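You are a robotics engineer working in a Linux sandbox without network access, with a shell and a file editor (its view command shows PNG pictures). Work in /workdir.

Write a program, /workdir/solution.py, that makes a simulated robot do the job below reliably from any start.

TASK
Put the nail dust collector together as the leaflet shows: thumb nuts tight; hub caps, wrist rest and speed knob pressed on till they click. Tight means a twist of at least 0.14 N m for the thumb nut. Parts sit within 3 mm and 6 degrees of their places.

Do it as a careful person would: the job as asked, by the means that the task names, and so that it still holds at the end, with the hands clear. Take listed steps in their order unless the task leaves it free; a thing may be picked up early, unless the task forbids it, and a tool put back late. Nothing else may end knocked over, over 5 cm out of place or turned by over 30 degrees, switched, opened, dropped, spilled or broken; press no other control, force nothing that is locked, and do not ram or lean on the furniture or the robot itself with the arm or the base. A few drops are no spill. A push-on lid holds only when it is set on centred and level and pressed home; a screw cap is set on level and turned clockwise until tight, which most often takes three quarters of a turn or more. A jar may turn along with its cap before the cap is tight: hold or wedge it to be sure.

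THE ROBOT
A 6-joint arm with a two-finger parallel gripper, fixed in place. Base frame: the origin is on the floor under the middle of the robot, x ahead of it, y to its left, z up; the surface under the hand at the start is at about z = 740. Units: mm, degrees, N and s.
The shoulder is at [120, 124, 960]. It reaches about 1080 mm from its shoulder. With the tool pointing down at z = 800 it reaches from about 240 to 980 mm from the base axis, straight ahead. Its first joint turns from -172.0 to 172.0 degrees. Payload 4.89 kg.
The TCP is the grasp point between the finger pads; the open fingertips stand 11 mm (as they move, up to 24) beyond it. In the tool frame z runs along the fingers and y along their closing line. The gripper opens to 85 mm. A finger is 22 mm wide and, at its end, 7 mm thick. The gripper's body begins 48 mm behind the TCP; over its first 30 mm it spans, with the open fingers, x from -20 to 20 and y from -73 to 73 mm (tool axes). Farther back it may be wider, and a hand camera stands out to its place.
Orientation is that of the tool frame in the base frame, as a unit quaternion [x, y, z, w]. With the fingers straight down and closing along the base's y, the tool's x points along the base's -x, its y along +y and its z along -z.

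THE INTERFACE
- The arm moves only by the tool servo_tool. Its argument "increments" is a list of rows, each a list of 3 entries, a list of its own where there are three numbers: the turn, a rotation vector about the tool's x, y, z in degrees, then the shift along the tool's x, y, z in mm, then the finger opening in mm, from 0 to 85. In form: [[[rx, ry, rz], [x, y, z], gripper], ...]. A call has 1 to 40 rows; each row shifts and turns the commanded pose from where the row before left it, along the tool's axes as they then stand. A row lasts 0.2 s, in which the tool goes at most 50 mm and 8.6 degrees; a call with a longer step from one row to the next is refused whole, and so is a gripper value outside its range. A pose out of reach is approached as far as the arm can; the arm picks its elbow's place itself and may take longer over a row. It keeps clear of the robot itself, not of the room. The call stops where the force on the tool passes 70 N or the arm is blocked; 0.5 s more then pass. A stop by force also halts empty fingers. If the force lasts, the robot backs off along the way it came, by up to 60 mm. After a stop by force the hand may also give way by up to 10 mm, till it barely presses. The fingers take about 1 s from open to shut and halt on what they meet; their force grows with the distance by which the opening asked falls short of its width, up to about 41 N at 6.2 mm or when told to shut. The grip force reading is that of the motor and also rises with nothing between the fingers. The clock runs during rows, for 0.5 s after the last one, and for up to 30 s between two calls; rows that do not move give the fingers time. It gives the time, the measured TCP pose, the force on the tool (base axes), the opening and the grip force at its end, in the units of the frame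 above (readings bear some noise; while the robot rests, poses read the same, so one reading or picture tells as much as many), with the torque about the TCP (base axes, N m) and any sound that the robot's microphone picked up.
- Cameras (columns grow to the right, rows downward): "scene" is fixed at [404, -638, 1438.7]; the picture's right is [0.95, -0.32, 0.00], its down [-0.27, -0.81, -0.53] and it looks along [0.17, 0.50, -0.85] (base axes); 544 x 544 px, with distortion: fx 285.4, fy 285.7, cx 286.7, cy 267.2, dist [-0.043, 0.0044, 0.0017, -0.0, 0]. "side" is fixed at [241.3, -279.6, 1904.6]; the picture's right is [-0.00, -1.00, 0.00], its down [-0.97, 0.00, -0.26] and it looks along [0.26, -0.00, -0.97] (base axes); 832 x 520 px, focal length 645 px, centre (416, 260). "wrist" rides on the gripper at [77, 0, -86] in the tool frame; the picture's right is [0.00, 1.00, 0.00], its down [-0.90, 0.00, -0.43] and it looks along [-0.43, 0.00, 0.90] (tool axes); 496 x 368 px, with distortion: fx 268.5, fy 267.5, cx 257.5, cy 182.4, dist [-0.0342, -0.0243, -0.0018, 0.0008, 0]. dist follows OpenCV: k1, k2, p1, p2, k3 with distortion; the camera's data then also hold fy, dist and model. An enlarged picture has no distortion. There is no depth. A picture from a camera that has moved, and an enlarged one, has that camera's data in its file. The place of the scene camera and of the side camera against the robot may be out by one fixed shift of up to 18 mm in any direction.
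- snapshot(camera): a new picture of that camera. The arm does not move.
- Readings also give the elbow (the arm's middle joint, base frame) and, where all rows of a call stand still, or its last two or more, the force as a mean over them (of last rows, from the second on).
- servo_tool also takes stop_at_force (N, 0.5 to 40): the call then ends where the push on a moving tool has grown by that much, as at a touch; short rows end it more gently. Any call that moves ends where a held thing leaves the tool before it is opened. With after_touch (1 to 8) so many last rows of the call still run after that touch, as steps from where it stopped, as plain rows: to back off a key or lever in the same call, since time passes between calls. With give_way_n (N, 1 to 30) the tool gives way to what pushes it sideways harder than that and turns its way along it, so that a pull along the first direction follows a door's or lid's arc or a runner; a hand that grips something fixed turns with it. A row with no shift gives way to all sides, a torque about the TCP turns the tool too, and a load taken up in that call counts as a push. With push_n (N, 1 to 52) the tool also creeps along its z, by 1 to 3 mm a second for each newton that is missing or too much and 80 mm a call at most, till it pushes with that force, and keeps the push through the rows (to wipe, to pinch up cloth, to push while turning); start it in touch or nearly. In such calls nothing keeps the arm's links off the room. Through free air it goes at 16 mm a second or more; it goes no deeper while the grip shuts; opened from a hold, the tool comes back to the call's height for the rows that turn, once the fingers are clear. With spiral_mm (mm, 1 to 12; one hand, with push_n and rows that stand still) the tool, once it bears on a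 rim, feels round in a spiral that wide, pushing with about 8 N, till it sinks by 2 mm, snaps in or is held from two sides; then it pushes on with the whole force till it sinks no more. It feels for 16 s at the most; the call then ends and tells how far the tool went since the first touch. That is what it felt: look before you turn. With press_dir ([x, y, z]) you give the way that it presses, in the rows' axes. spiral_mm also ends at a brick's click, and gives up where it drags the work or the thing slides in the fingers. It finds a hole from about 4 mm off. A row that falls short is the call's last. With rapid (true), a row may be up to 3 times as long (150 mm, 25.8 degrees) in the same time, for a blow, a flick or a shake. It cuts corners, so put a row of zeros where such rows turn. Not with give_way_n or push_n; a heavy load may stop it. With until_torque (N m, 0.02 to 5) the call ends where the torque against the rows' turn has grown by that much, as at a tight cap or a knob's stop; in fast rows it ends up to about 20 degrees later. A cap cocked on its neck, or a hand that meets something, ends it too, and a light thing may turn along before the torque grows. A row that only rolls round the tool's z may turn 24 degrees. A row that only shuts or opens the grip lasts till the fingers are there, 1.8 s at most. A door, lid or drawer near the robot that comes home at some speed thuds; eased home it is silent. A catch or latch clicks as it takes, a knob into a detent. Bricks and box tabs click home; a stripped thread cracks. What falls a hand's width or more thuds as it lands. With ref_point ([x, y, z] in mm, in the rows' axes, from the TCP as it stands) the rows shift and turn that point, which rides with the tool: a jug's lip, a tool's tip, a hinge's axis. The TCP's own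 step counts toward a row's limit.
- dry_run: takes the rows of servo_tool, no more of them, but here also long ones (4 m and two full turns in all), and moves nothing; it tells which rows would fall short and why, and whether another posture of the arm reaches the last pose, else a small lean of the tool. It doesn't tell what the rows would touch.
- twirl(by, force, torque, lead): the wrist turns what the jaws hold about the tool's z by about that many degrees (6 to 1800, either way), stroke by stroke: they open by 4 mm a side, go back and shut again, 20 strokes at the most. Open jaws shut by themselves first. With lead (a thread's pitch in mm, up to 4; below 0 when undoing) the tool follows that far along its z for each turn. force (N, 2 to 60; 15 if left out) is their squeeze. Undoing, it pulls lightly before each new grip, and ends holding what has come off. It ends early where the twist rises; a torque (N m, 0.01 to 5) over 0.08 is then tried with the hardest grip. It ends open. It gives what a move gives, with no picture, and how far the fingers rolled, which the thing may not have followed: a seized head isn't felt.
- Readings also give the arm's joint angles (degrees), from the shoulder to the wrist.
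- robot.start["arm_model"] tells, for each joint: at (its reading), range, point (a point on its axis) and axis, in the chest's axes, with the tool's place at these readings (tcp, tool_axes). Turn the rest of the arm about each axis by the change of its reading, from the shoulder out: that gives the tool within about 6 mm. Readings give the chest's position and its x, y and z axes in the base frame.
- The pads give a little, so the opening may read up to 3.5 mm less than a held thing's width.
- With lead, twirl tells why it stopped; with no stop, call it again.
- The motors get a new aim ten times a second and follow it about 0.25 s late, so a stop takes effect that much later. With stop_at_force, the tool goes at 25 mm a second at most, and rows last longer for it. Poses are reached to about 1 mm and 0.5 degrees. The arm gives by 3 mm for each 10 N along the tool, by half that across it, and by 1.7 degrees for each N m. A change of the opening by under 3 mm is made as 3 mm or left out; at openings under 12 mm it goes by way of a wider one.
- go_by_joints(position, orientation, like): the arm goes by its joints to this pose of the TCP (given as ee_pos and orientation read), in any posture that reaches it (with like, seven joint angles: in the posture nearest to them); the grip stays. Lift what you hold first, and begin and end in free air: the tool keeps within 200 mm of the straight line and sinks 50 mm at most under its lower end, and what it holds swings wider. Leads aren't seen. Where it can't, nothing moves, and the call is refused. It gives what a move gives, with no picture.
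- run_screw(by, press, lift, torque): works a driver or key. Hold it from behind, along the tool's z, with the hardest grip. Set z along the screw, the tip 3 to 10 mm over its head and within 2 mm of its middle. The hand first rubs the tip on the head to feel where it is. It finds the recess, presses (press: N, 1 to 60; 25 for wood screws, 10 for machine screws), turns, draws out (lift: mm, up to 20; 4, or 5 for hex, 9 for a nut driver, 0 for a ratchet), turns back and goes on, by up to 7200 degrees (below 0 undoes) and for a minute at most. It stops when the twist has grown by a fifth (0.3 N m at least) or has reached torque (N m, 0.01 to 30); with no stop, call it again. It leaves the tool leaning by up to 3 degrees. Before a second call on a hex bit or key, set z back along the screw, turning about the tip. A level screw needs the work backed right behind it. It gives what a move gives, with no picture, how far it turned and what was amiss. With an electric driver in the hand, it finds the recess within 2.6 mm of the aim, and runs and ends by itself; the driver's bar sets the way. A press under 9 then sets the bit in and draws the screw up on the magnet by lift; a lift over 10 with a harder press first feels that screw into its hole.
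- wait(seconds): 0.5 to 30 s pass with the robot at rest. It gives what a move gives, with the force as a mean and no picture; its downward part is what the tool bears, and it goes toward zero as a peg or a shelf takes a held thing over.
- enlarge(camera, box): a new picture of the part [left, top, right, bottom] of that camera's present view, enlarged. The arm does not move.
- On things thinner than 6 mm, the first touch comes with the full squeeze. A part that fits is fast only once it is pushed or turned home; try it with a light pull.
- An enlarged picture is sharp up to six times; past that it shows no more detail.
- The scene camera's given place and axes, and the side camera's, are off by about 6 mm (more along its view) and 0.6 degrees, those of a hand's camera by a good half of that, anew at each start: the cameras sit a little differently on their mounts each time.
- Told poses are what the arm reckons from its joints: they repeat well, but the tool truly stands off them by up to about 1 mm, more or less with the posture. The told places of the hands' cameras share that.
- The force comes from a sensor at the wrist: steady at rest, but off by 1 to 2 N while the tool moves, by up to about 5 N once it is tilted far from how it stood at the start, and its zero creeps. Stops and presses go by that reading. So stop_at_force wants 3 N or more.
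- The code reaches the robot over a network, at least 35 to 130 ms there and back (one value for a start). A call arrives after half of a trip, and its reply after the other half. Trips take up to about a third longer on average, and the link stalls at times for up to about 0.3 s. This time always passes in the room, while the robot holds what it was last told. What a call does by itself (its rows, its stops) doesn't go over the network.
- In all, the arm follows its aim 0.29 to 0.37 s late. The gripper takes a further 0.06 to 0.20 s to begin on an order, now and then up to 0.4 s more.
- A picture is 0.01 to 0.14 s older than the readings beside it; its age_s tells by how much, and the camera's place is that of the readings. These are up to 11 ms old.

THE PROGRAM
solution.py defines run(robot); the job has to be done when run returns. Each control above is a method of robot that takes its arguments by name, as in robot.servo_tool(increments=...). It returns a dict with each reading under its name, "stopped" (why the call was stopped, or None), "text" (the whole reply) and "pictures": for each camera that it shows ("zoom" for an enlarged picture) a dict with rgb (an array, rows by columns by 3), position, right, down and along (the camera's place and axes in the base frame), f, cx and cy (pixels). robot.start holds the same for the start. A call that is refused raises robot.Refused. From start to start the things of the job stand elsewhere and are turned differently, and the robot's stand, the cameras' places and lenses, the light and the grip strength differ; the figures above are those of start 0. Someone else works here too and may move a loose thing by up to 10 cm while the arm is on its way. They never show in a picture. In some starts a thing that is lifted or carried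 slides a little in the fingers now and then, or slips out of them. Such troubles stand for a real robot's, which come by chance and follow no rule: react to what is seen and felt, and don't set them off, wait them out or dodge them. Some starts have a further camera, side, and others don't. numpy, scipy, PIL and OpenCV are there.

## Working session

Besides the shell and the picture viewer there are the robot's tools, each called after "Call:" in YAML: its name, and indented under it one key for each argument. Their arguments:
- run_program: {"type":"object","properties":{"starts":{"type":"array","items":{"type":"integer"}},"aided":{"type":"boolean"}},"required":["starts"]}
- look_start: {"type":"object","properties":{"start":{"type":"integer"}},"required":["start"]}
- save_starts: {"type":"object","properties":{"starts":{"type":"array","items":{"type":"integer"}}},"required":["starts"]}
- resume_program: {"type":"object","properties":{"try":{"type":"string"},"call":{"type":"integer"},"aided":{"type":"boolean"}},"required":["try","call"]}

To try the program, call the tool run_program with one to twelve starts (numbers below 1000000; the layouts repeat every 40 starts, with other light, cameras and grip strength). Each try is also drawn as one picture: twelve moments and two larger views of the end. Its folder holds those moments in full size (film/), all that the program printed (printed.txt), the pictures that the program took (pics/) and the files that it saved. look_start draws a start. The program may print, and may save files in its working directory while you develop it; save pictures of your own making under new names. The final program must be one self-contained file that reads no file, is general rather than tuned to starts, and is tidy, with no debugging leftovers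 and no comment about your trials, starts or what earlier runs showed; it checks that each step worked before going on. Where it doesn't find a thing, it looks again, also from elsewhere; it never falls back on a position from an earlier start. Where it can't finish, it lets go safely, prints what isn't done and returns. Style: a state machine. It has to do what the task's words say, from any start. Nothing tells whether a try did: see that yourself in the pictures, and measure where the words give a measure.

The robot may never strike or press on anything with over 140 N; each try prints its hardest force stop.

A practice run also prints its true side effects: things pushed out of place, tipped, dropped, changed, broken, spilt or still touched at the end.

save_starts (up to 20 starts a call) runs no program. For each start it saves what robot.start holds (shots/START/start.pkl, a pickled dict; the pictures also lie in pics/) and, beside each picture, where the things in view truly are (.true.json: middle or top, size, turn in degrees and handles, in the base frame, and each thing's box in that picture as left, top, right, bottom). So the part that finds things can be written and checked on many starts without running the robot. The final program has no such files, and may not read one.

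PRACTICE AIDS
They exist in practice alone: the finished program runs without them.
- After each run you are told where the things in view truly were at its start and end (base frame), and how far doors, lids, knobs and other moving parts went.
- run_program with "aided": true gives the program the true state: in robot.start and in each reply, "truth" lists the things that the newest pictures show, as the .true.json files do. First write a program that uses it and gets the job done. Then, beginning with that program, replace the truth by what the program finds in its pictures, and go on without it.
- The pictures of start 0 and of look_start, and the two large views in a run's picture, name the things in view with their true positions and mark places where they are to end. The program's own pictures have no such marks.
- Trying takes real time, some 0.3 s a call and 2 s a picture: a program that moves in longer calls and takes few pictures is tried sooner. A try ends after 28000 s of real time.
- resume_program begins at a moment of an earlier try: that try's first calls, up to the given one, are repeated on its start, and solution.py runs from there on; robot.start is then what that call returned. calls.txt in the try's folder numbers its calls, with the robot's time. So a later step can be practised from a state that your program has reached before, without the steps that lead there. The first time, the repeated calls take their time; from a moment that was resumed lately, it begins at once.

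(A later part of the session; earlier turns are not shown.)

View /workdir/tmp/m0.png

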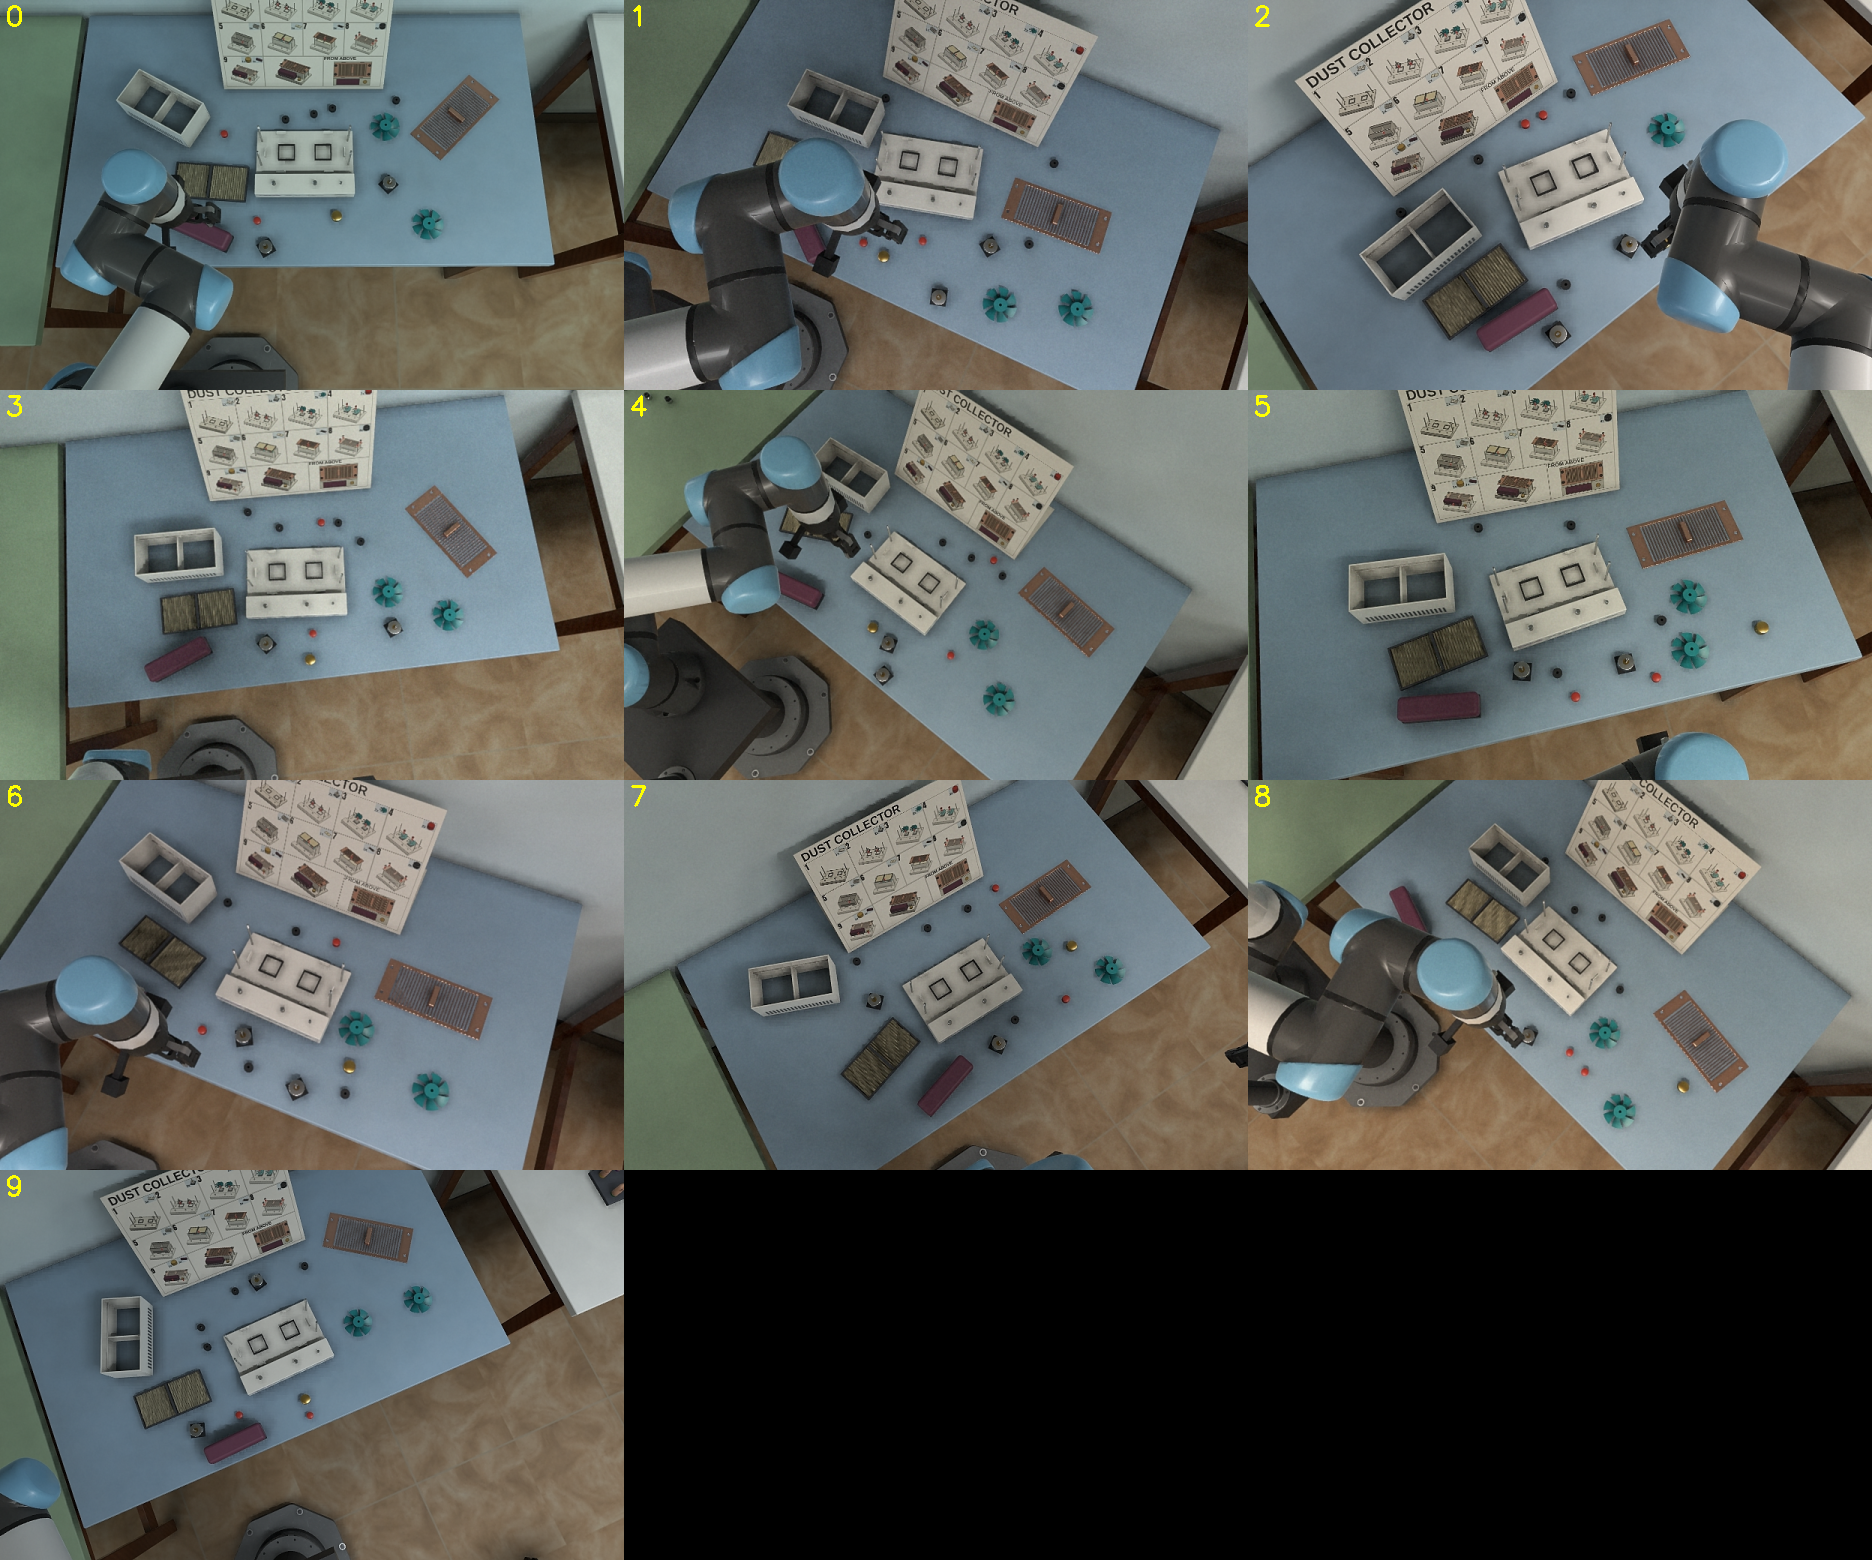

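View /workdir/tmp/m3.png

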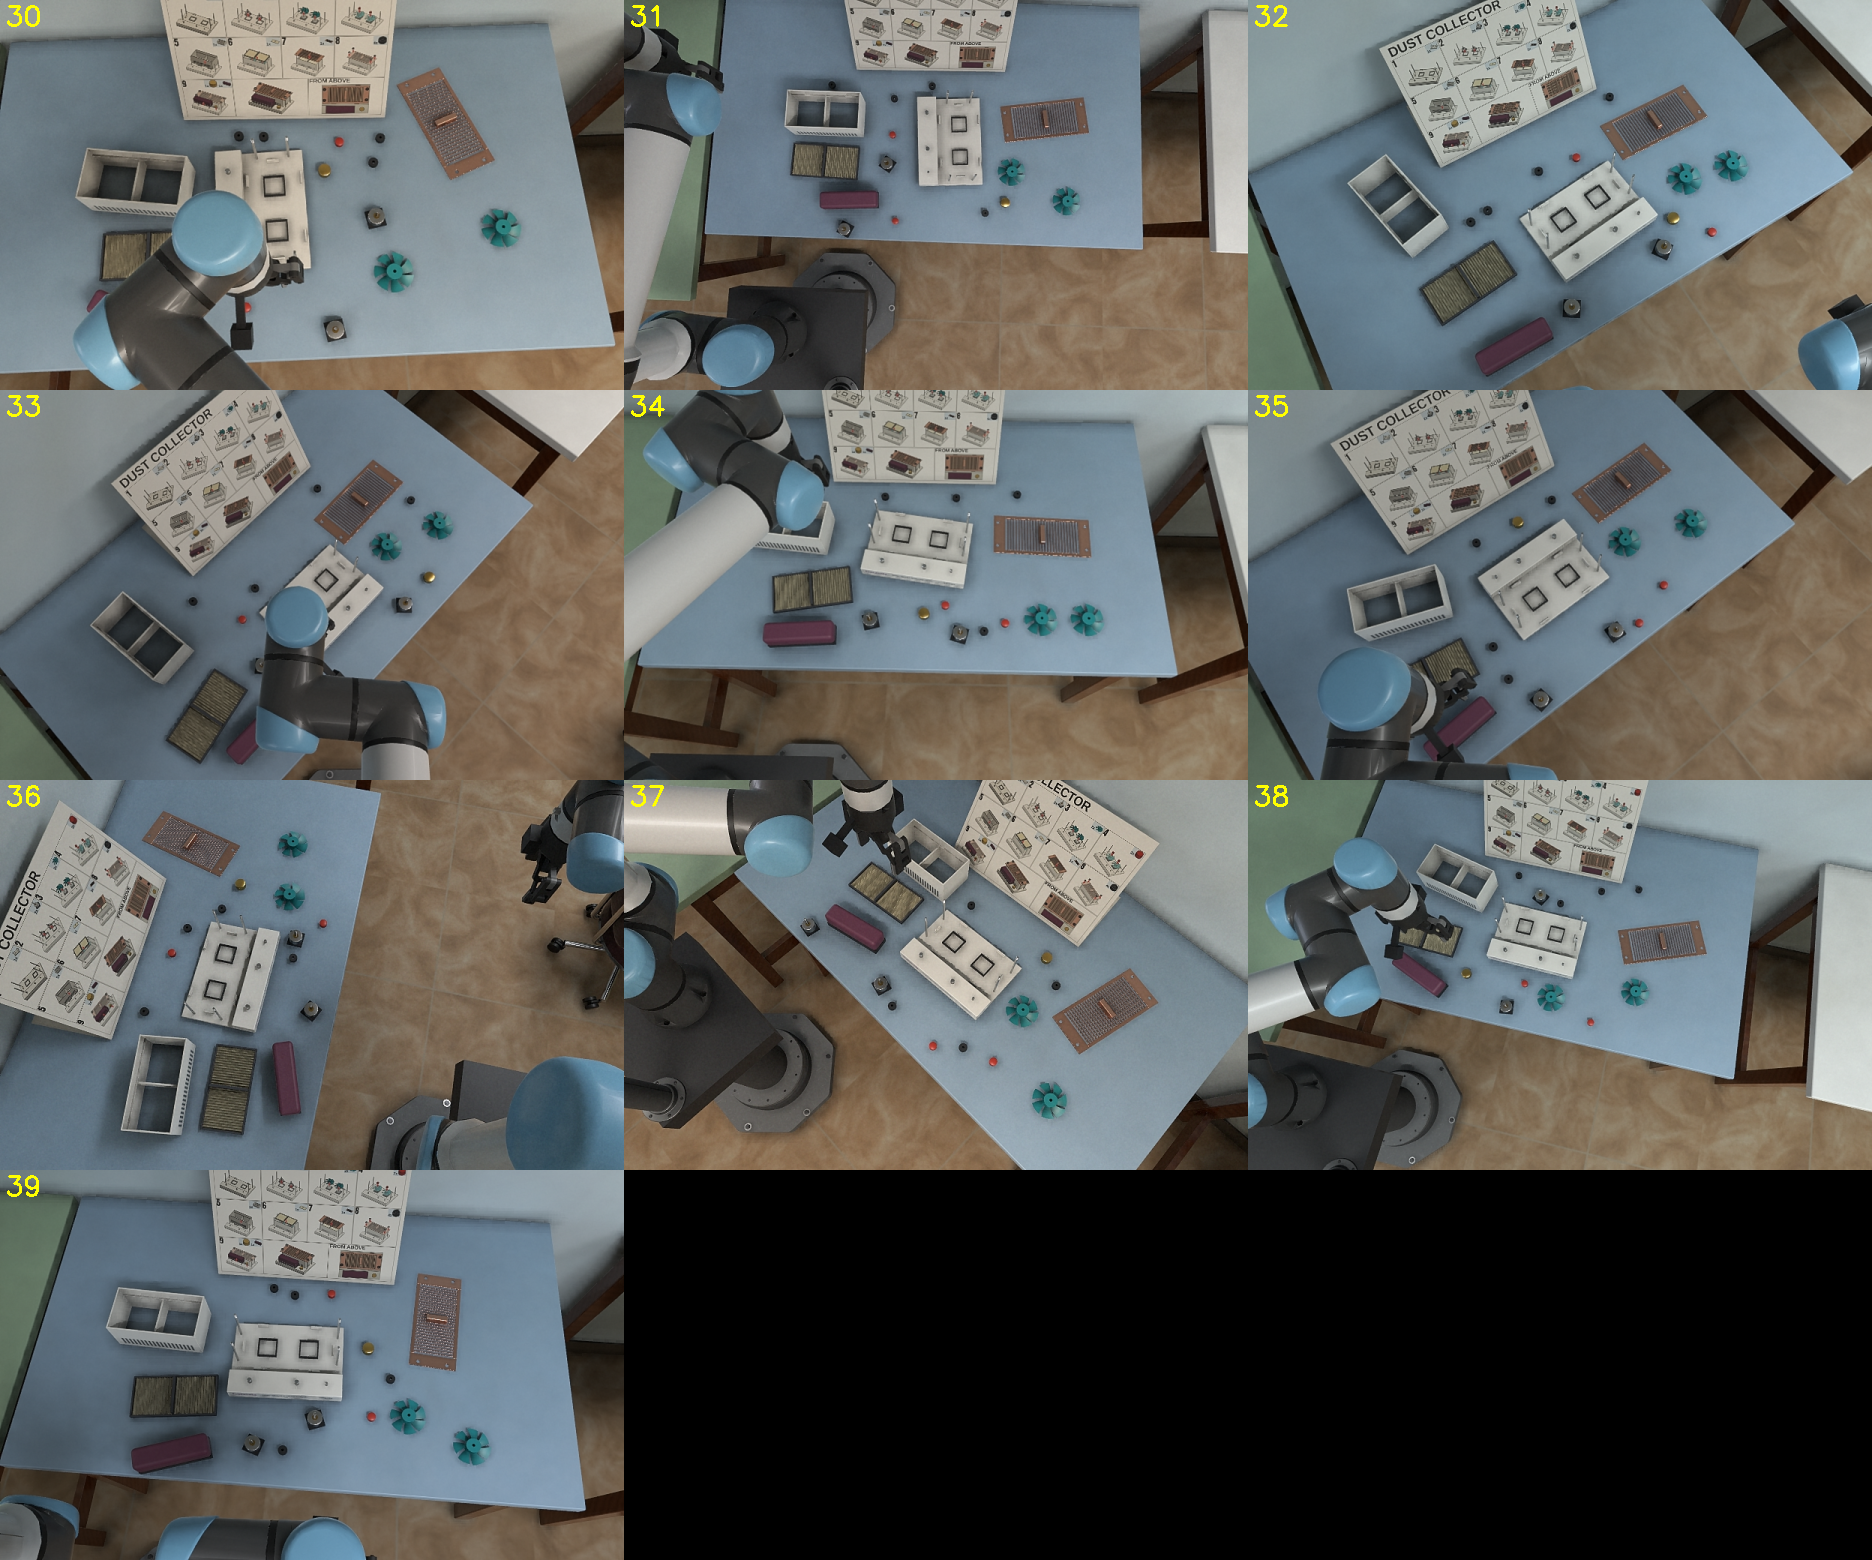

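```bash
cd /workdir; python3 - <<'E'
import pickle,json,numpy as np,glob,cv2,collections
A=collections.defaultdict(list)
for s in range(40):
    th={}
    for f in glob.glob(f'shots/{s}/pics/*.true.json'):
        for t in json.load(open(f))['things']:
            th[(t['name'],tuple(t['centre']))]=t
    for t in th.values(): A[t['name']].append(t['centre']+[t['yaw'],t['tilt']]+t['size']+[np.hypot(t['centre'][0]-60,t['centre'][1])])
np.set_printoptions(suppress=True,linewidth=200,precision=0)
for k,v in A.items():
    v=np.array(v); print(k,len(v),'\n  ',v.min(0),'\n  ',v.max(0))
    if k in('fan duct','wrist rest','grille','pleated filter'): print(np.sort(v[:,3]))
E
cat > solution.py <<'E'
import numpy as np, cv2, pickle
from scipy.spatial.transform import Rotation as Rot

def run(robot):
    print({k:v for k,v in robot.start.items() if k not in ('pictures','scene','side','wrist')})
    r = robot.enlarge(camera='side', box=[60,0,420,265])
    print(r.keys()); print(r['text']); print({k:(v if k!='rgb' else v.shape) for k,v in r['pictures']['zoom'].items()})
    for box in ([60,60,240,200],[160,0,340,130],[250,0,430,130],[200,80,380,210],[120,130,300,265]):
        robot.enlarge(camera='side', box=box)
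    r = robot.servo_tool(increments=[[[0,0,0],[0,0,-10],85]])
    print(r.keys()); print(r['text']); print(r['pictures'].keys())
    r = robot.snapshot(camera='wrist')
    print(r.keys()); print(r['text'])
    r = robot.enlarge(camera='wrist', box=[200,100,300,200])
    print(r['text']); print({k:(v if k!='rgb' else v.shape) for k,v in r['pictures']['zoom'].items()})
    r = robot.enlarge(camera='wrist', box=[0,0,496,368])
    print(r['text']); print({k:(v if k!='rgb' else v.shape) for k,v in r['pictures']['zoom'].items()})
    r = robot.enlarge(camera='wrist', box=[100,50,348,234])
    print(r['text']); print({k:(v if k!='rgb' else v.shape) for k,v in r['pictures']['zoom'].items()})
    r = robot.dry_run(increments=[[[0,0,0],[-1000,0,0],85]])
    print(r)
E
```

```text
dust collector base 40 
   [ 510. -475.  794. -180.    0.  244.  174.  108.  590.] 
   [ 762. -242.  794.   90.    0.  244.  174.  108.  785.]
fan motor 80 
   [ 324. -610.  766. -180.    0.   36.   36.   52.  302.] 
   [871. -10. 766. 170.   0.  36.  36.  52. 912.]
fan rotor 80 
   [ 421. -841.  749. -175.    0.   75.   76.   18.  637.] 
   [ 821. -464.  749.  179.    0.   75.   76.   18.  968.]
fan duct 40 
   [ 632. -229.  781. -134.    0.  192.  100.   83.  578.] 
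   [887. 102. 781. 178.   0. 192. 100.  83. 828.]
[-134. -120. -111. -110. -107.  -97.  -96.  -95.  -93.  -92.  -92.  -91.  -90.  -90.  -88.  -87.  -86.  -86.  -85.  -84.  -82.  -79.  -75.  -66.    6.    6.    8.   13.   13.   35.   76.   87.   91.
   94.   95.  108.  110.  119.  160.  178.]
pleated filter 40 
   [ 509. -212.  751. -127.    0.  184.   92.   22.  451.] 
   [702.  87. 751. 111.   0. 184.  92.  22. 644.]
[-127. -102.  -98.  -96.  -94.  -94.  -92.  -92.  -91.  -91.  -91.  -91.  -90.  -90.  -90.  -90.  -90.  -89.  -89.  -88.  -88.  -85.  -85.  -85.  -85.  -84.  -82.  -81.  -80.  -77.  -73.  -71.  -71.
  -64.   74.   75.   90.   96.   97.  111.]
grille 40 
   [ 628. -816.  748. -179.    0.  238.  104.   16.  862.] 
   [ 908. -550.  748.  168.    0.  238.  104.   16. 1065.]
[-179. -161. -158. -147. -104. -101.  -97.  -92.  -92.  -92.  -91.  -90.  -90.  -90.  -89.  -88.  -88.  -87.  -87.  -82.  -81.  -81.  -80.  -77.  -70.  -45.  -21.  -14.   -5.   55.   80.   82.   83.
   95.   96.  110.  151.  154.  165.  168.]
hub cap 80 
   [ 351. -808.  746. -165.    0.   18.   18.   13.  317.] 
   [897. -53. 746. 178.   0.  18.  18.  13. 927.]
thumb nut 159 
   [ 380. -750.  746. -173.    0.   20.   20.   13.  443.] 
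   [ 946.  107.  746.  180.    0.   20.   20.   13. 1052.]
wrist rest 40 
   [ 374. -214.  767. -149.    0.  152.   45.   54.  343.] 
   [575.  53. 767. 110.   0. 152.  45.  54. 518.]
[-149. -118. -117. -113. -112. -107. -107. -102.  -98.  -95.  -94.  -91.  -91.  -89.  -89.  -88.  -88.  -87.  -87.  -81.  -78.  -78.  -77.  -77.  -68.  -60.   49.   52.   60.   66.   72.   73.   84.
   87.   94.   94.   94.  106.  108.  110.]
speed knob 40 
   [ 365. -841.  748. -179.    0.   26.   26.   16.  450.] 
   [ 760. -145.  748.  177.    0.   26.   26.   16.  988.]
```

Call:
run_program:
  starts: [2]
  aided: true

```text
start 2: the program ran to its end; ended at 3 s after 12 calls; force stops 0; side effects: none; picture: runs/003_start2/film.png
truly, at the start (base frame, mm): dust collector base middle [655.0, -314.0, 794.0], turned -104.0 degrees; fan motor middle [441.0, -121.0, 766.0], turned -180.0 degrees; fan rotor middle [631.0, -554.0, 749.0], turned -18.0 degrees; fan motor middle [490.0, -332.0, 766.0], turned 111.0 degrees; fan rotor middle [495.0, -661.0, 749.0], turned -141.0 degrees; fan duct middle [727.0, -18.0, 781.0], turned -86.0 degrees; pleated filter middle [602.0, -45.0, 751.0], turned -90.0 degrees; grille middle [812.0, -607.0, 748.0], turned -104.0 degrees; hub cap middle [816.0, -368.0, 746.0], turned -56.0 degrees; hub cap middle [822.0, -326.0, 746.0], turned 149.0 degrees; thumb nut middle [817.0, -202.0, 746.0], turned -66.0 degrees; thumb nut middle [505.0, -189.0, 746.0], turned 0.0 degrees; thumb nut middle [819.0, -15.0, 746.0], turned -143.0 degrees; thumb nut middle [819.0, -445.0, 746.0], turned -24.0 degrees; wrist rest middle [507.0, -77.0, 767.0], turned -95.0 degrees; speed knob middle [454.0, -391.0, 748.0], turned 177.0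 degrees
truly, at the end (base frame, mm): dust collector base middle [655.0, -314.0, 794.0], turned -104.0 degrees; fan motor middle [441.0, -121.0, 766.0], turned -180.0 degrees; fan rotor middle [631.0, -554.0, 749.0], turned -18.0 degrees; fan motor middle [490.0, -332.0, 766.0], turned 111.0 degrees; fan rotor middle [495.0, -661.0, 749.0], turned -141.0 degrees; fan duct middle [727.0, -18.0, 781.0], turned -86.0 degrees; pleated filter middle [602.0, -45.0, 751.0], turned -90.0 degrees; grille middle [812.0, -607.0, 748.0], turned -104.0 degrees; hub cap middle [816.0, -368.0, 746.0], turned -56.0 degrees; hub cap middle [822.0, -326.0, 746.0], turned 149.0 degrees; thumb nut middle [817.0, -202.0, 746.0], turned -66.0 degrees; thumb nut middle [505.0, -189.0, 746.0], turned 0.0 degrees; thumb nut middle [819.0, -15.0, 746.0], turned -143.0 degrees; thumb nut middle [819.0, -445.0, 746.0], turned -24.0 degrees; wrist rest middle [507.0, -77.0, 767.0], turned -95.0 degrees; speed knob middle [454.0, -391.0, 748.0], turned 177.0 degrees
o clear posture reaches the last pose from here)', 'would fall short': 'row 1 (row 1: joint 3 at its end (1 is at the shoulder); short by 597.0 mm and 0.0 degrees; no clear posture reaches the last pose from here)', 'truth': [{'name': 'dust collector base', 'centre': [655.0, -314.0, 794.0], 'size': [244.0, 174.0, 108.0], 'yaw': -104.0, 'tilt': 0, 'foot_top_z': [740.0, 848.0]}, {'name': 'fan motor', 'centre': [441.0, -121.0, 766.0], 'size': [36.0, 36.0, 52.0], 'yaw': -180.0, 'tilt': 0, 'foot_top_z': [740.0, 792.0]}, {'name': 'fan rotor', 'centre': [631.0, -554.0, 749.0], 'size': [75.0, 76.0, 18.0], 'yaw': -18.0, 'tilt': 0, 'foot_top_z': [740.0, 758.0]}, {'name': 'fan motor', 'centre': [490.0, -332.0, 766.0], 'size': [36.0, 36.0, 52.0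], 'yaw': 111.0, 'tilt': 0, 'foot_top_z': [740.0, 792.0]}, {'name': 'fan rotor', 'centre': [495.0, -661.0, 749.0], 'size': [75.0, 76.0, 18.0], 'yaw': -141.0, 'tilt': 0, 'foot_top_z': [740.0, 758.0]}, {'name': 'fan duct', 'centre': [727.0, -18.0, 781.0], 'size': [192.0, 100.0, 83.0], 'yaw': -86.0, 'tilt': 0, 'foot_top_z': [740.0, 823.0]}, {'name': 'pleated filter', 'centre': [602.0, -45.0, 751.0], 'size': [184.0, 92.0, 22.0], 'yaw': -90.0, 'tilt': 0, 'foot_top_z': [740.0, 761.0]}, {'name': 'grille', 'centre': [812.0, -607.0, 748.0], 'size': [238.0, 104.0, 16.0], 'yaw': -104.0, 'tilt': 0, 'foot_top_z': [740.0, 756.0]}, {'name': 'hub cap', 'centre': [816.0, -368.0, 746.0], 'size': [18.0, 18.0, 13.0], 'yaw': -56.0, 'tilt': 0, 'foot_top_z': [740.0, 753.0]}, {'name': 'hub cap', 'centre': [822.0, -326.0, 746.0], 'size': [18.0, 18.0, 13.0], 'yaw': 149.0, 'tilt': 0, 'foot_top_z': [740.0, 753.0]}, {'name': 'thumb nut', 'centre': [817.0, -202.0, 746.0], 'size': [20.0, 20.0, 13.0], 'yaw': -66.0, 'tilt': 0, 'foot_top_z': [740.0, 753.0]}, {'name': 'thumb nut', 'centre': [505.0, -189.0, 746.0], 'size': [20.0, 20.0, 13.0], 'yaw': 0.0, 'tilt': 0, 'foot_top_z': [740.0, 753.0]}, {'name': 'thumb nut', 'centre': [819.0, -15.0, 746.0], 'size': [20.0, 20.0, 13.0], 'yaw': -143.0, 'tilt': 0, 'foot_top_z': [740.0, 753.0]}, {'name': 'thumb nut', 'centre': [819.0, -445.0, 746.0], 'size': [20.0, 20.0, 13.0], 'yaw': -24.0, 'tilt': 0, 'foot_top_z': [740.0, 753.0]}, {'name': 'wrist rest', 'centre': [507.0, -77.0, 767.0], 'size': [152.0, 45.0, 54.0], 'yaw': -95.0, 'tilt': 0, 'foot_top_z': [740.0, 794.0]}, {'name': 'speed knob', 'centre': [454.0, -391.0, 748.0], 'size': [26.0, 26.0, 16.0], 'yaw': 177.0, 'tilt': 0, 'foot_top_z': [740.0, 756.0]}], 'pictures': {}}
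```

```bash
cd /workdir; ls -R runs/003_start2; cat runs/003_start2/calls.txt; cut -c1-900 runs/003_start2/printed.txt
```

```text
runs/003_start2:
calls.txt
film
film.png
pics
printed.txt
solution.py

runs/003_start2/film:
00_0s.png
01_0s.png
02_0s.png
03_0s.png
04_0s.png
05_0s.png
06_3s.png
07_3s.png
08_3s.png
09_3s.png
10_3s.png
11_3s.png

runs/003_start2/pics:
000_scene.json
000_scene.png
000_side.json
000_side.png
000_wrist.json
000_wrist.png
001_zoom.json
001_zoom.png
002_zoom.json
002_zoom.png
003_zoom.json
003_zoom.png
004_zoom.json
004_zoom.png
005_zoom.json
005_zoom.png
006_zoom.json
006_zoom.png
008_wrist.json
008_wrist.png
009_zoom.json
009_zoom.png
010_zoom.json
010_zoom.png
011_zoom.json
011_zoom.png
1 0.1 s enlarge
2 0.3 s enlarge
3 0.4 s enlarge
4 0.6 s enlarge
5 0.8 s enlarge
6 0.9 s enlarge
7 1.9 s servo_tool
8 2.1 s snapshot
9 2.2 s enlarge
10 2.4 s enlarge
11 2.5 s enlarge
12 2.7 s dry_run
{'stopped': None, 'text': 'time: 0.0\nee_pos: [445.4, -348.4, 1032.1]\norientation: [0.0, 1.0, 0.0, 0.0]\ncontact_force: [0.0, 0.0, 0.0]\ntorque: [0.0, 0.0, 0.0]\nfinger_gap: 85.1\ngrip_force: 0.1\njoint angles: [-57.1, 3.5, 0.0, 102.9, 106.3, 90.0, -57.1]\nelbow: [80.2, -18.1, 1384.0]\nchest position: [0.2, 0.1, 960.0]\nchest axes: [[1.0, 0.0, 0.0], [0.0, 1.0, 0.0], [0.0, 0.0, 1.0]]', 'time': 0.0, 'ee_pos': [445.4, -348.4, 1032.1], 'orientation': [0.0, 1.0, 0.0, 0.0], 'contact_force': [0.0, 0.0, 0.0], 'torque': [0.0, 0.0, 0.0], 'finger_gap': 85.1, 'grip_force': 0.1, 'joint angles': [-57.1, 3.5, 0.0, 102.9, 106.3, 90.0, -57.1], 'elbow': [80.2, -18.1, 1384.0], 'chest position': [0.2, 0.1, 960.0], 'chest axes': [[1.0, 0.0, 0.0], [0.0, 1.0, 0.0], [0.0, 0.0, 1.0]], 'truth': [{'name': 'dust collector base', 'centre': [655.0, -314.0, 794.0], 'size': [244.0, 174.0, 108.0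], 'yaw': -104.0, 'tilt'
dict_keys(['stopped', 'text', '1.96 times; it has an f, cx and cy of its own', 'truth', 'pictures'])
1.96 times; it has an f, cx and cy of its own
{'position': array([ 404.1, -106.8, 1782.9]), 'right': array([-0.6126, -0.7904,  0.    ]), 'down': array([-0.7566,  0.5864, -0.2892]), 'along': array([ 0.2286, -0.1772, -0.9573]), 'f': 1401.7, 'cx': 761.4, 'cy': 510.2, 'age_s': 0.046, 'rgb': (520, 832, 3)}
dict_keys(['stopped', 'text', 'time', 'ee_pos', 'orientation', 'contact_force', 'torque', 'finger_gap', 'grip_force', 'joint angles', 'elbow', "joints allow a turn about the tool's z of", 'chest position', 'chest axes', 'truth', 'pictures'])
time: 1.9
ee_pos: [445.4, -348.3, 1041.8]
orientation: [0.0, 1.0, 0.0, 0.0]
contact_force: [0.0, -0.3, -0.5]
torque: [0.04, 0.01, -0.02]
finger_gap: 85.1
grip_force: 0.2
joint angles: [-57.1, 3.1, 0.0, 101.8, 104.9, 90.0, -57.1]
elbow: [78.1, -15.0, 1384.1]
joints allow a turn about the tool's z of: [230.0, -110.0]
chest position: [0.2, 0.1, 960.0]
chest axes: [[1.0, 0.0, 0.0], [0.0, 1.0, 0.0], [0.0, 0.0, 1.0]]
dict_keys([])
dict_keys(['stopped', 'text', 'taken', 'truth', 'pictures'])
taken
3.66 times; it has an f, cx and cy of its own
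{'position': array([ 368.4, -347.5, 1128.6]), 'right': array([4.0e-04, 1.0e+00, 1.2e-03]), 'down': array([ 9.026e-01, -9.000e-04,  4.305e-01]), 'along': array([ 0.4305,  0.001 , -0.9026]), 'f': 982.6, 'cx': 275.7, 'cy': 303.9, 'age_s': 0.046, 'rgb': (369, 496, 3)}
0.82 times; it has an f, cx and cy of its own
{'position': array([ 368.4, -347.6, 1128.6]), 'right': array([4.0e-04, 1.0e+00, 1.2e-03]), 'down': array([ 9.026e-01, -9.000e-04,  4.305e-01]), 'along': array([ 0.4305,  0.001 , -0.9026]), 'f': 220.8, 'cx': 267.4, 'cy': 177.9, 'age_s': 0.019, 'rgb': (369, 496, 3)}
1.94 times; it has an f, cx and cy of its own
{'position': array([ 368.4, -347.6, 1128.6]), 'right': array([4.0e-04, 1.0e+00, 1.2e-03]), 'down': array([ 9.026e-01, -9.000e-04,  4.305e-01]), 'along': array([ 0.4305,  0.001 , -0.9026]), 'f': 522.0, 'cx': 316.8, 'cy': 265.6, 'age_s': 0.045, 'rgb': (369, 496, 3)}
{'stopped': None, 'text': 'would fall short: row 1 (row 1: joint 3 at its end (1 is at the shoulder); short by 597.0 mm and 0.0 degrees; no clear posture reaches the last pose from here)', 'would fall short': 'row 1 (row 1: joint 3 at its end (1 is at the shoulder); short by 597.0 mm and 0.0 degrees; no clear posture reaches the last pose from here)', 'truth': [{'name': 'dust collector base', 'centre': [655.0, -314.0, 794.0], 'size': [244.0, 174.0, 108.0], 'yaw': -104.0, 'tilt': 0, 'foot_top_z': [740.0, 848.0]}, {'name': 'fan motor', 'centre': [441.0, -121.0, 766.0], 'size': [36.0, 36.0, 52.0], 'yaw': -180.0, 'tilt': 0, 'foot_top_z': [740.0, 792.0]}, {'name': 'fan rotor', 'centre': [631.0, -554.0, 749.0], 'size': [75.0, 76.0, 18.0], 'yaw': -18.0, 'tilt': 0, 'foot_top_z': [740.0, 758.0]}, {'name': 'fan motor', 'centre': [490.0, -332.0, 766.0], 'size': [36.0, 36.0, 52.0], 'yaw': 111.0, 'ti
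```

View /workdir/runs/003_start2/pics/001_zoom.png

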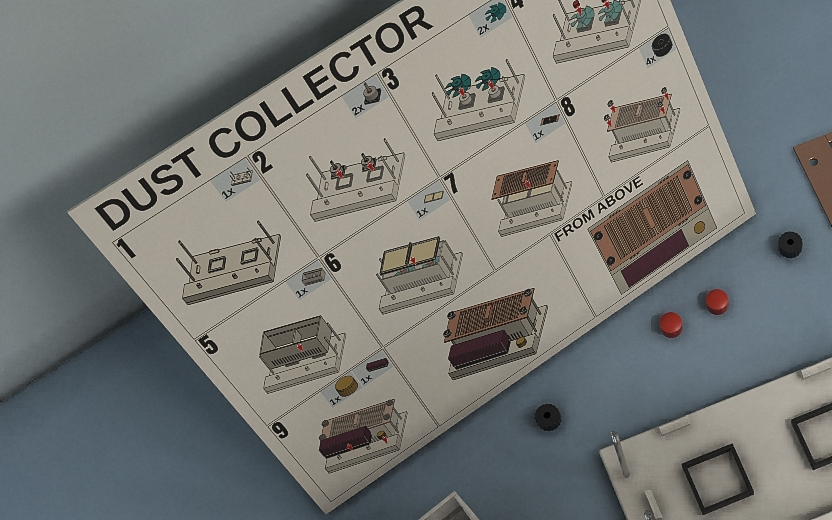

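View /workdir/runs/003_start2/film.png

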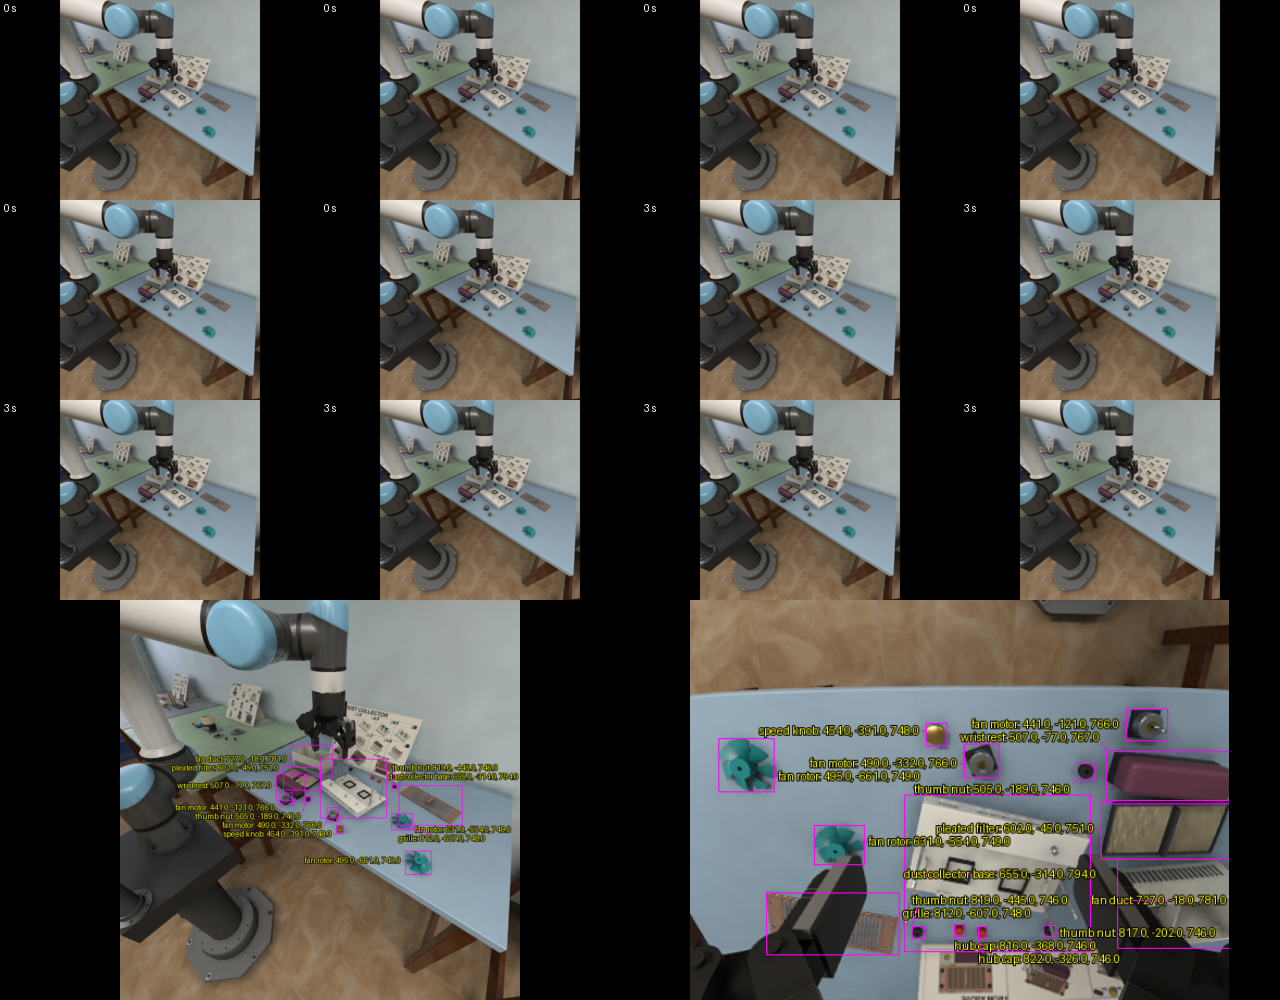

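```bash
cd /workdir; mkdir -p dev; cat > dev/explib.py <<'E'
import numpy as np, cv2, pickle, math
from scipy.spatial.transform import Rotation as Rot

R_DOWN = np.array([[-1.,0,0],[0,1,0],[0,0,-1]])
def rz(a): return Rot.from_euler('z', a, degrees=True).as_matrix()
def ry(a): return Rot.from_euler('y', a, degrees=True).as_matrix()
def rx(a): return Rot.from_euler('x', a, degrees=True).as_matrix()
def down(yaw, pitch=0): return rz(yaw) @ ry(-pitch) @ R_DOWN
CAM = np.array([77.,0,-86]); LOOK=np.array([-0.4305,0,0.9026])

class Arm:
    def __init__(s, robot):
        s.robot=robot; s.take(robot.start); s.grip=85; s.shots=[]
    def take(s,r):
        s.r=r; s.p=np.array(r['ee_pos']); s.R=Rot.from_quat(r['orientation']).as_matrix(); return r
    def rows(s,p,R,step=45,n=None):
        rv=Rot.from_matrix(s.R.T@R).as_rotvec(degrees=True); d=np.array(p)-s.p
        n=n or max(1,math.ceil(np.linalg.norm(d)/step),math.ceil(np.linalg.norm(rv)/8.4))
        out=[];Rc=s.R.copy(); dR=Rot.from_rotvec(rv/n,degrees=True).as_matrix()
        for i in range(n):
            out.append([list(map(float,rv/n)),list(map(float,Rc.T@d/n)),float(s.grip)]); Rc=Rc@dR
        return out
    def go(s,p,R=None,step=45,rest=2,**kw):
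        R=s.R if R is None else R
        rows=s.rows(p,R,step)+[[[0,0,0],[0,0,0],float(s.grip)]]*rest
        while rows:
            r=s.take(s.robot.servo_tool(increments=rows[:40],**kw)); rows=rows[40:]
            if r['stopped']: print('stopped',r['stopped']); break
        return r
    def look_at(s,target,yaw,pitch,dist):
        R=down(yaw,pitch); p=np.array(target)-R@LOOK*dist-R@CAM
        r=s.go(p,R); print('look',np.round(p),'err',np.round(s.p-p,1),np.round(Rot.from_matrix(s.R.T@R).as_rotvec(degrees=True),2),r['joint angles'])
    def zoom(s,name,target=None,half=80,box=None):
        if box is None:
            c=s.p+s.R@CAM; v=s.R.T@(np.array(target)-c); dn=np.array([-0.9026,0,-0.4305])
            u=257.5+268.5*v[1]/(v@LOOK); w=182.4+267.5*(v@dn)/(v@LOOK); h=268.5*half/(v@LOOK)
            box=[int(max(0,u-h)),int(max(0,w-h*.74)),int(min(496,u+h)),int(min(368,w+h*.74))]
        z=s.robot.enlarge(camera='wrist',box=box)['pictures']['zoom']; z['name']=name; z['p']=s.p;z['R']=s.R; s.shots.append(z); return z
    def snap(s,name):
        z=s.robot.snapshot(camera='wrist')['pictures']['wrist']; z['name']=name; z['p']=s.p;z['R']=s.R; s.shots.append(z); return z
    def save(s): pickle.dump(s.shots,open('shots.pkl','wb'))
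E
cat > dev/exp1.py <<'E'

def run(robot):
    a=Arm(robot); T=robot.start['truth']
    def th(n): return [np.array(t['centre']) for t in T if t['name']==n]
    # leaflet
    a.go([600,-350,1100],down(0,20))
    a.look_at([930,-355,860],0,25,330)
    a.snap('leaf')
    for j in range(3):
        for i in range(4):
            a.zoom('leaf%d%d'%(j,i),box=[70+i*90,40+j*70,70+i*90+120,40+j*70+90])
    a.go([600,-350,1100],down(0,0))
    b=th('dust collector base')[0]
    a.look_at([b[0],b[1],770],-14,-25,330); a.snap('base'); a.zoom('base',[b[0],b[1],770],140)
    a.look_at([b[0],b[1],770],-14,25,330); a.snap('base'); a.zoom('base',[b[0],b[1],770],140)
    a.go(a.p+[0,0,60],down(0,0))
    for n,h in (('fan motor',45),('fan rotor',55),('speed knob',30),('thumb nut',30),('hub cap',30),('wrist rest',100),('pleated filter',110),('fan duct',130),('grille',140)):
        c=th(n)[1 if n in('fan motor','thumb nut') else 0]
        d=300 if n!='fan duct' else 330
        a.go([a.p[0],a.p[1],1000],down(0,0)); 
        a.look_at(c,0,-20 if c[0]<700 else 0,d); a.zoom(n,c,h)
        a.go([a.p[0],a.p[1],1000],down(0,0)); 
        a.look_at(c,0,20,d+60); a.zoom(n,c,h)
    a.save()
E
cat dev/explib.py dev/exp1.py > solution.py
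```

```text
(no output)
```

Call:
run_program:
  starts: [2]
  aided: true

```text
start 2: the program ran to its end; ended at 91 s after 77 calls; force stops 0; side effects: none; picture: runs/004_start2/film.png
truly, at the start (base frame, mm): dust collector base middle [655.0, -314.0, 794.0], turned -104.0 degrees; fan motor middle [441.0, -121.0, 766.0], turned -180.0 degrees; fan rotor middle [631.0, -554.0, 749.0], turned -18.0 degrees; fan motor middle [490.0, -332.0, 766.0], turned 111.0 degrees; fan rotor middle [495.0, -661.0, 749.0], turned -141.0 degrees; fan duct middle [727.0, -18.0, 781.0], turned -86.0 degrees; pleated filter middle [602.0, -45.0, 751.0], turned -90.0 degrees; grille middle [812.0, -607.0, 748.0], turned -104.0 degrees; hub cap middle [816.0, -368.0, 746.0], turned -56.0 degrees; hub cap middle [822.0, -326.0, 746.0], turned 149.0 degrees; thumb nut middle [817.0, -202.0, 746.0], turned -66.0 degrees; thumb nut middle [505.0, -189.0, 746.0], turned 0.0 degrees; thumb nut middle [819.0, -15.0, 746.0], turned -143.0 degrees; thumb nut middle [819.0, -445.0, 746.0], turned -24.0 degrees; wrist rest middle [507.0, -77.0, 767.0], turned -95.0 degrees; speed knob middle [454.0, -391.0, 748.0], turned 177.0 degrees
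truly, at the end (base frame, mm): dust collector base middle [655.0, -314.0, 794.0], turned -104.0 degrees; fan motor middle [441.0, -121.0, 766.0], turned -180.0 degrees; fan rotor middle [631.0, -554.0, 749.0], turned -18.0 degrees; fan motor middle [490.0, -332.0, 766.0], turned 111.0 degrees; fan rotor middle [495.0, -661.0, 749.0], turned -141.0 degrees; fan duct middle [727.0, -18.0, 781.0], turned -86.0 degrees; pleated filter middle [602.0, -45.0, 751.0], turned -90.0 degrees; grille middle [812.0, -607.0, 748.0], turned -104.0 degrees; hub cap middle [816.0, -368.0, 746.0], turned -56.0 degrees; hub cap middle [822.0, -326.0, 746.0], turned 149.0 degrees; thumb nut middle [817.0, -202.0, 746.0], turned -66.0 degrees; thumb nut middle [505.0, -189.0, 746.0], turned 0.0 degrees; thumb nut middle [819.0, -15.0, 746.0], turned -143.0 degrees; thumb nut middle [819.0, -445.0, 746.0], turned -24.0 degrees; wrist rest middle [507.0, -77.0, 767.0], turned -95.0 degrees; speed knob middle [454.0, -391.0, 748.0], turned 177.0 degrees
look [ 781. -355. 1025.] err [ 0.2  0.4 -0.9] [-0.11 -0.18  0.02] [-40.5, 32.8, 0.0, 73.2, 125.4, 74.3, -37.8]
look [ 685. -321.  990.] err [ 0.2  0.3 -0. ] [-0.05  0.09  0.1 ] [-35.1, 46.3, 0.0, 44.5, 67.3, 98.8, -19.5]
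look [ 511. -278.  935.] err [-0.1 -0.2  0.6] [ 0.18 -0.24  0.2 ] [-53.8, 3.7, 0.0, 128.3, 151.5, 74.3, -37.3]
look [ 504. -332.  957.] err [-0.3  0.2 -0.8] [ 0.21 -0.15  0.15] [-44.7, 20.5, 0.0, 91.7, 97.6, 103.8, -42.9]
look [ 335. -332.  964.] err [0.7 0.6 1.1] [-0.23 -0.42  0.04] [-80.0, -11.3, 0.0, 130.3, 122.8, 70.7, -79.5]
look [ 645. -554.  940.] err [-0.5 -0.8 -0.9] [ 0.13 -0.15 -0.09] [-48.6, 60.5, 0.0, 26.3, 73.0, 104.9, -46.6]
look [ 476. -554.  947.] err [ 0.2 -0.1 -0.1] [-0.07  0.15  0.25] [-71.0, 25.8, 0.0, 91.7, 124.4, 71.1, -70.0]
look [ 468. -391.  939.] err [-0.1 -0.2 -0.3] [-0.13 -0.28  0.09] [-50.8, 22.2, 0.0, 92.6, 101.8, 105.7, -49.0]
look [ 299. -391.  946.] err [-0.1  0.8 -0.7] [-0.04  0.15 -0.23] [-86.9, -4.1, 0.0, 127.2, 124.2, 69.8, -86.4]
look [ 519. -189.  937.] err [0.2 1.  0.8] [0.07 0.19 0.25] [-32.7, 15.1, 0.0, 101.5, 99.7, 100.5, -31.3]
look [ 350. -189.  944.] err [-0.   0.7 -0.1] [-0.11 -0.08  0.02] [-70.8, -28.9, 0.0, 145.1, 123.0, 71.2, -69.7]
look [ 764. -368.  931.] err [-0.6  0.7 -1.6] [ 0.    0.11 -0.23] [-37.3, 44.9, 0.0, 58.3, 103.3, 90.0, -37.2]
look [ 661. -368.  944.] err [-0.1  0.8  0.8] [ 0.11 -0.3  -0.02] [-47.5, 25.7, 0.0, 94.0, 133.2, 75.5, -45.8]
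look [521. -77. 958.] err [ 0.5 -0.2  0.9] [ 0.   -0.04  0.  ] [-22.2, 10.9, 0.0, 103.0, 95.2, 97.4, -20.9]
look [352. -77. 965.] err [ 0.5  0.6 -0.8] [-0.38  0.15 -0.17] [-56.7, -45.4, 0.0, 148.3, 114.5, 73.5, -54.7]
look [616. -45. 942.] err [-0.1  1.  -0.5] [-0.02 -0.15  0.11] [-16.0, 23.5, 0.0, 88.6, 92.7, 95.5, -15.1]
look [447. -45. 949.] err [ 0.3 -0.2  0.3] [ 0.04 -0.19  0.23] [-34.2, -20.5, 0.0, 142.8, 138.9, 79.0, -32.8]
look [662. -18. 993.] err [ 0.3 -0.7  0.4] [-0.23  0.11  0.  ] [-14.6, 16.2, 0.0, 93.6, 109.9, 90.2, -14.5]
look [ 551.  -18. 1000.] err [-0.   0.5 -0.7] [-0.09  0.28  0.13] [-21.6, -7.3, 0.0, 126.0, 137.6, 82.7, -20.5]
look [ 760. -607.  933.] err [-10.9  30.1   0.7] [ 0.11  0.34 -0.11] [-48.6, 74.2, 0.0, 1.1, 75.4, 89.7, -48.5]
look [ 657. -607.  946.] err [ 1.4 -0.5 -0.4] [ 0.11  0.15 -0.02] [-59.4, 46.4, 0.0, 58.2, 115.1, 72.8, -57.8]
```

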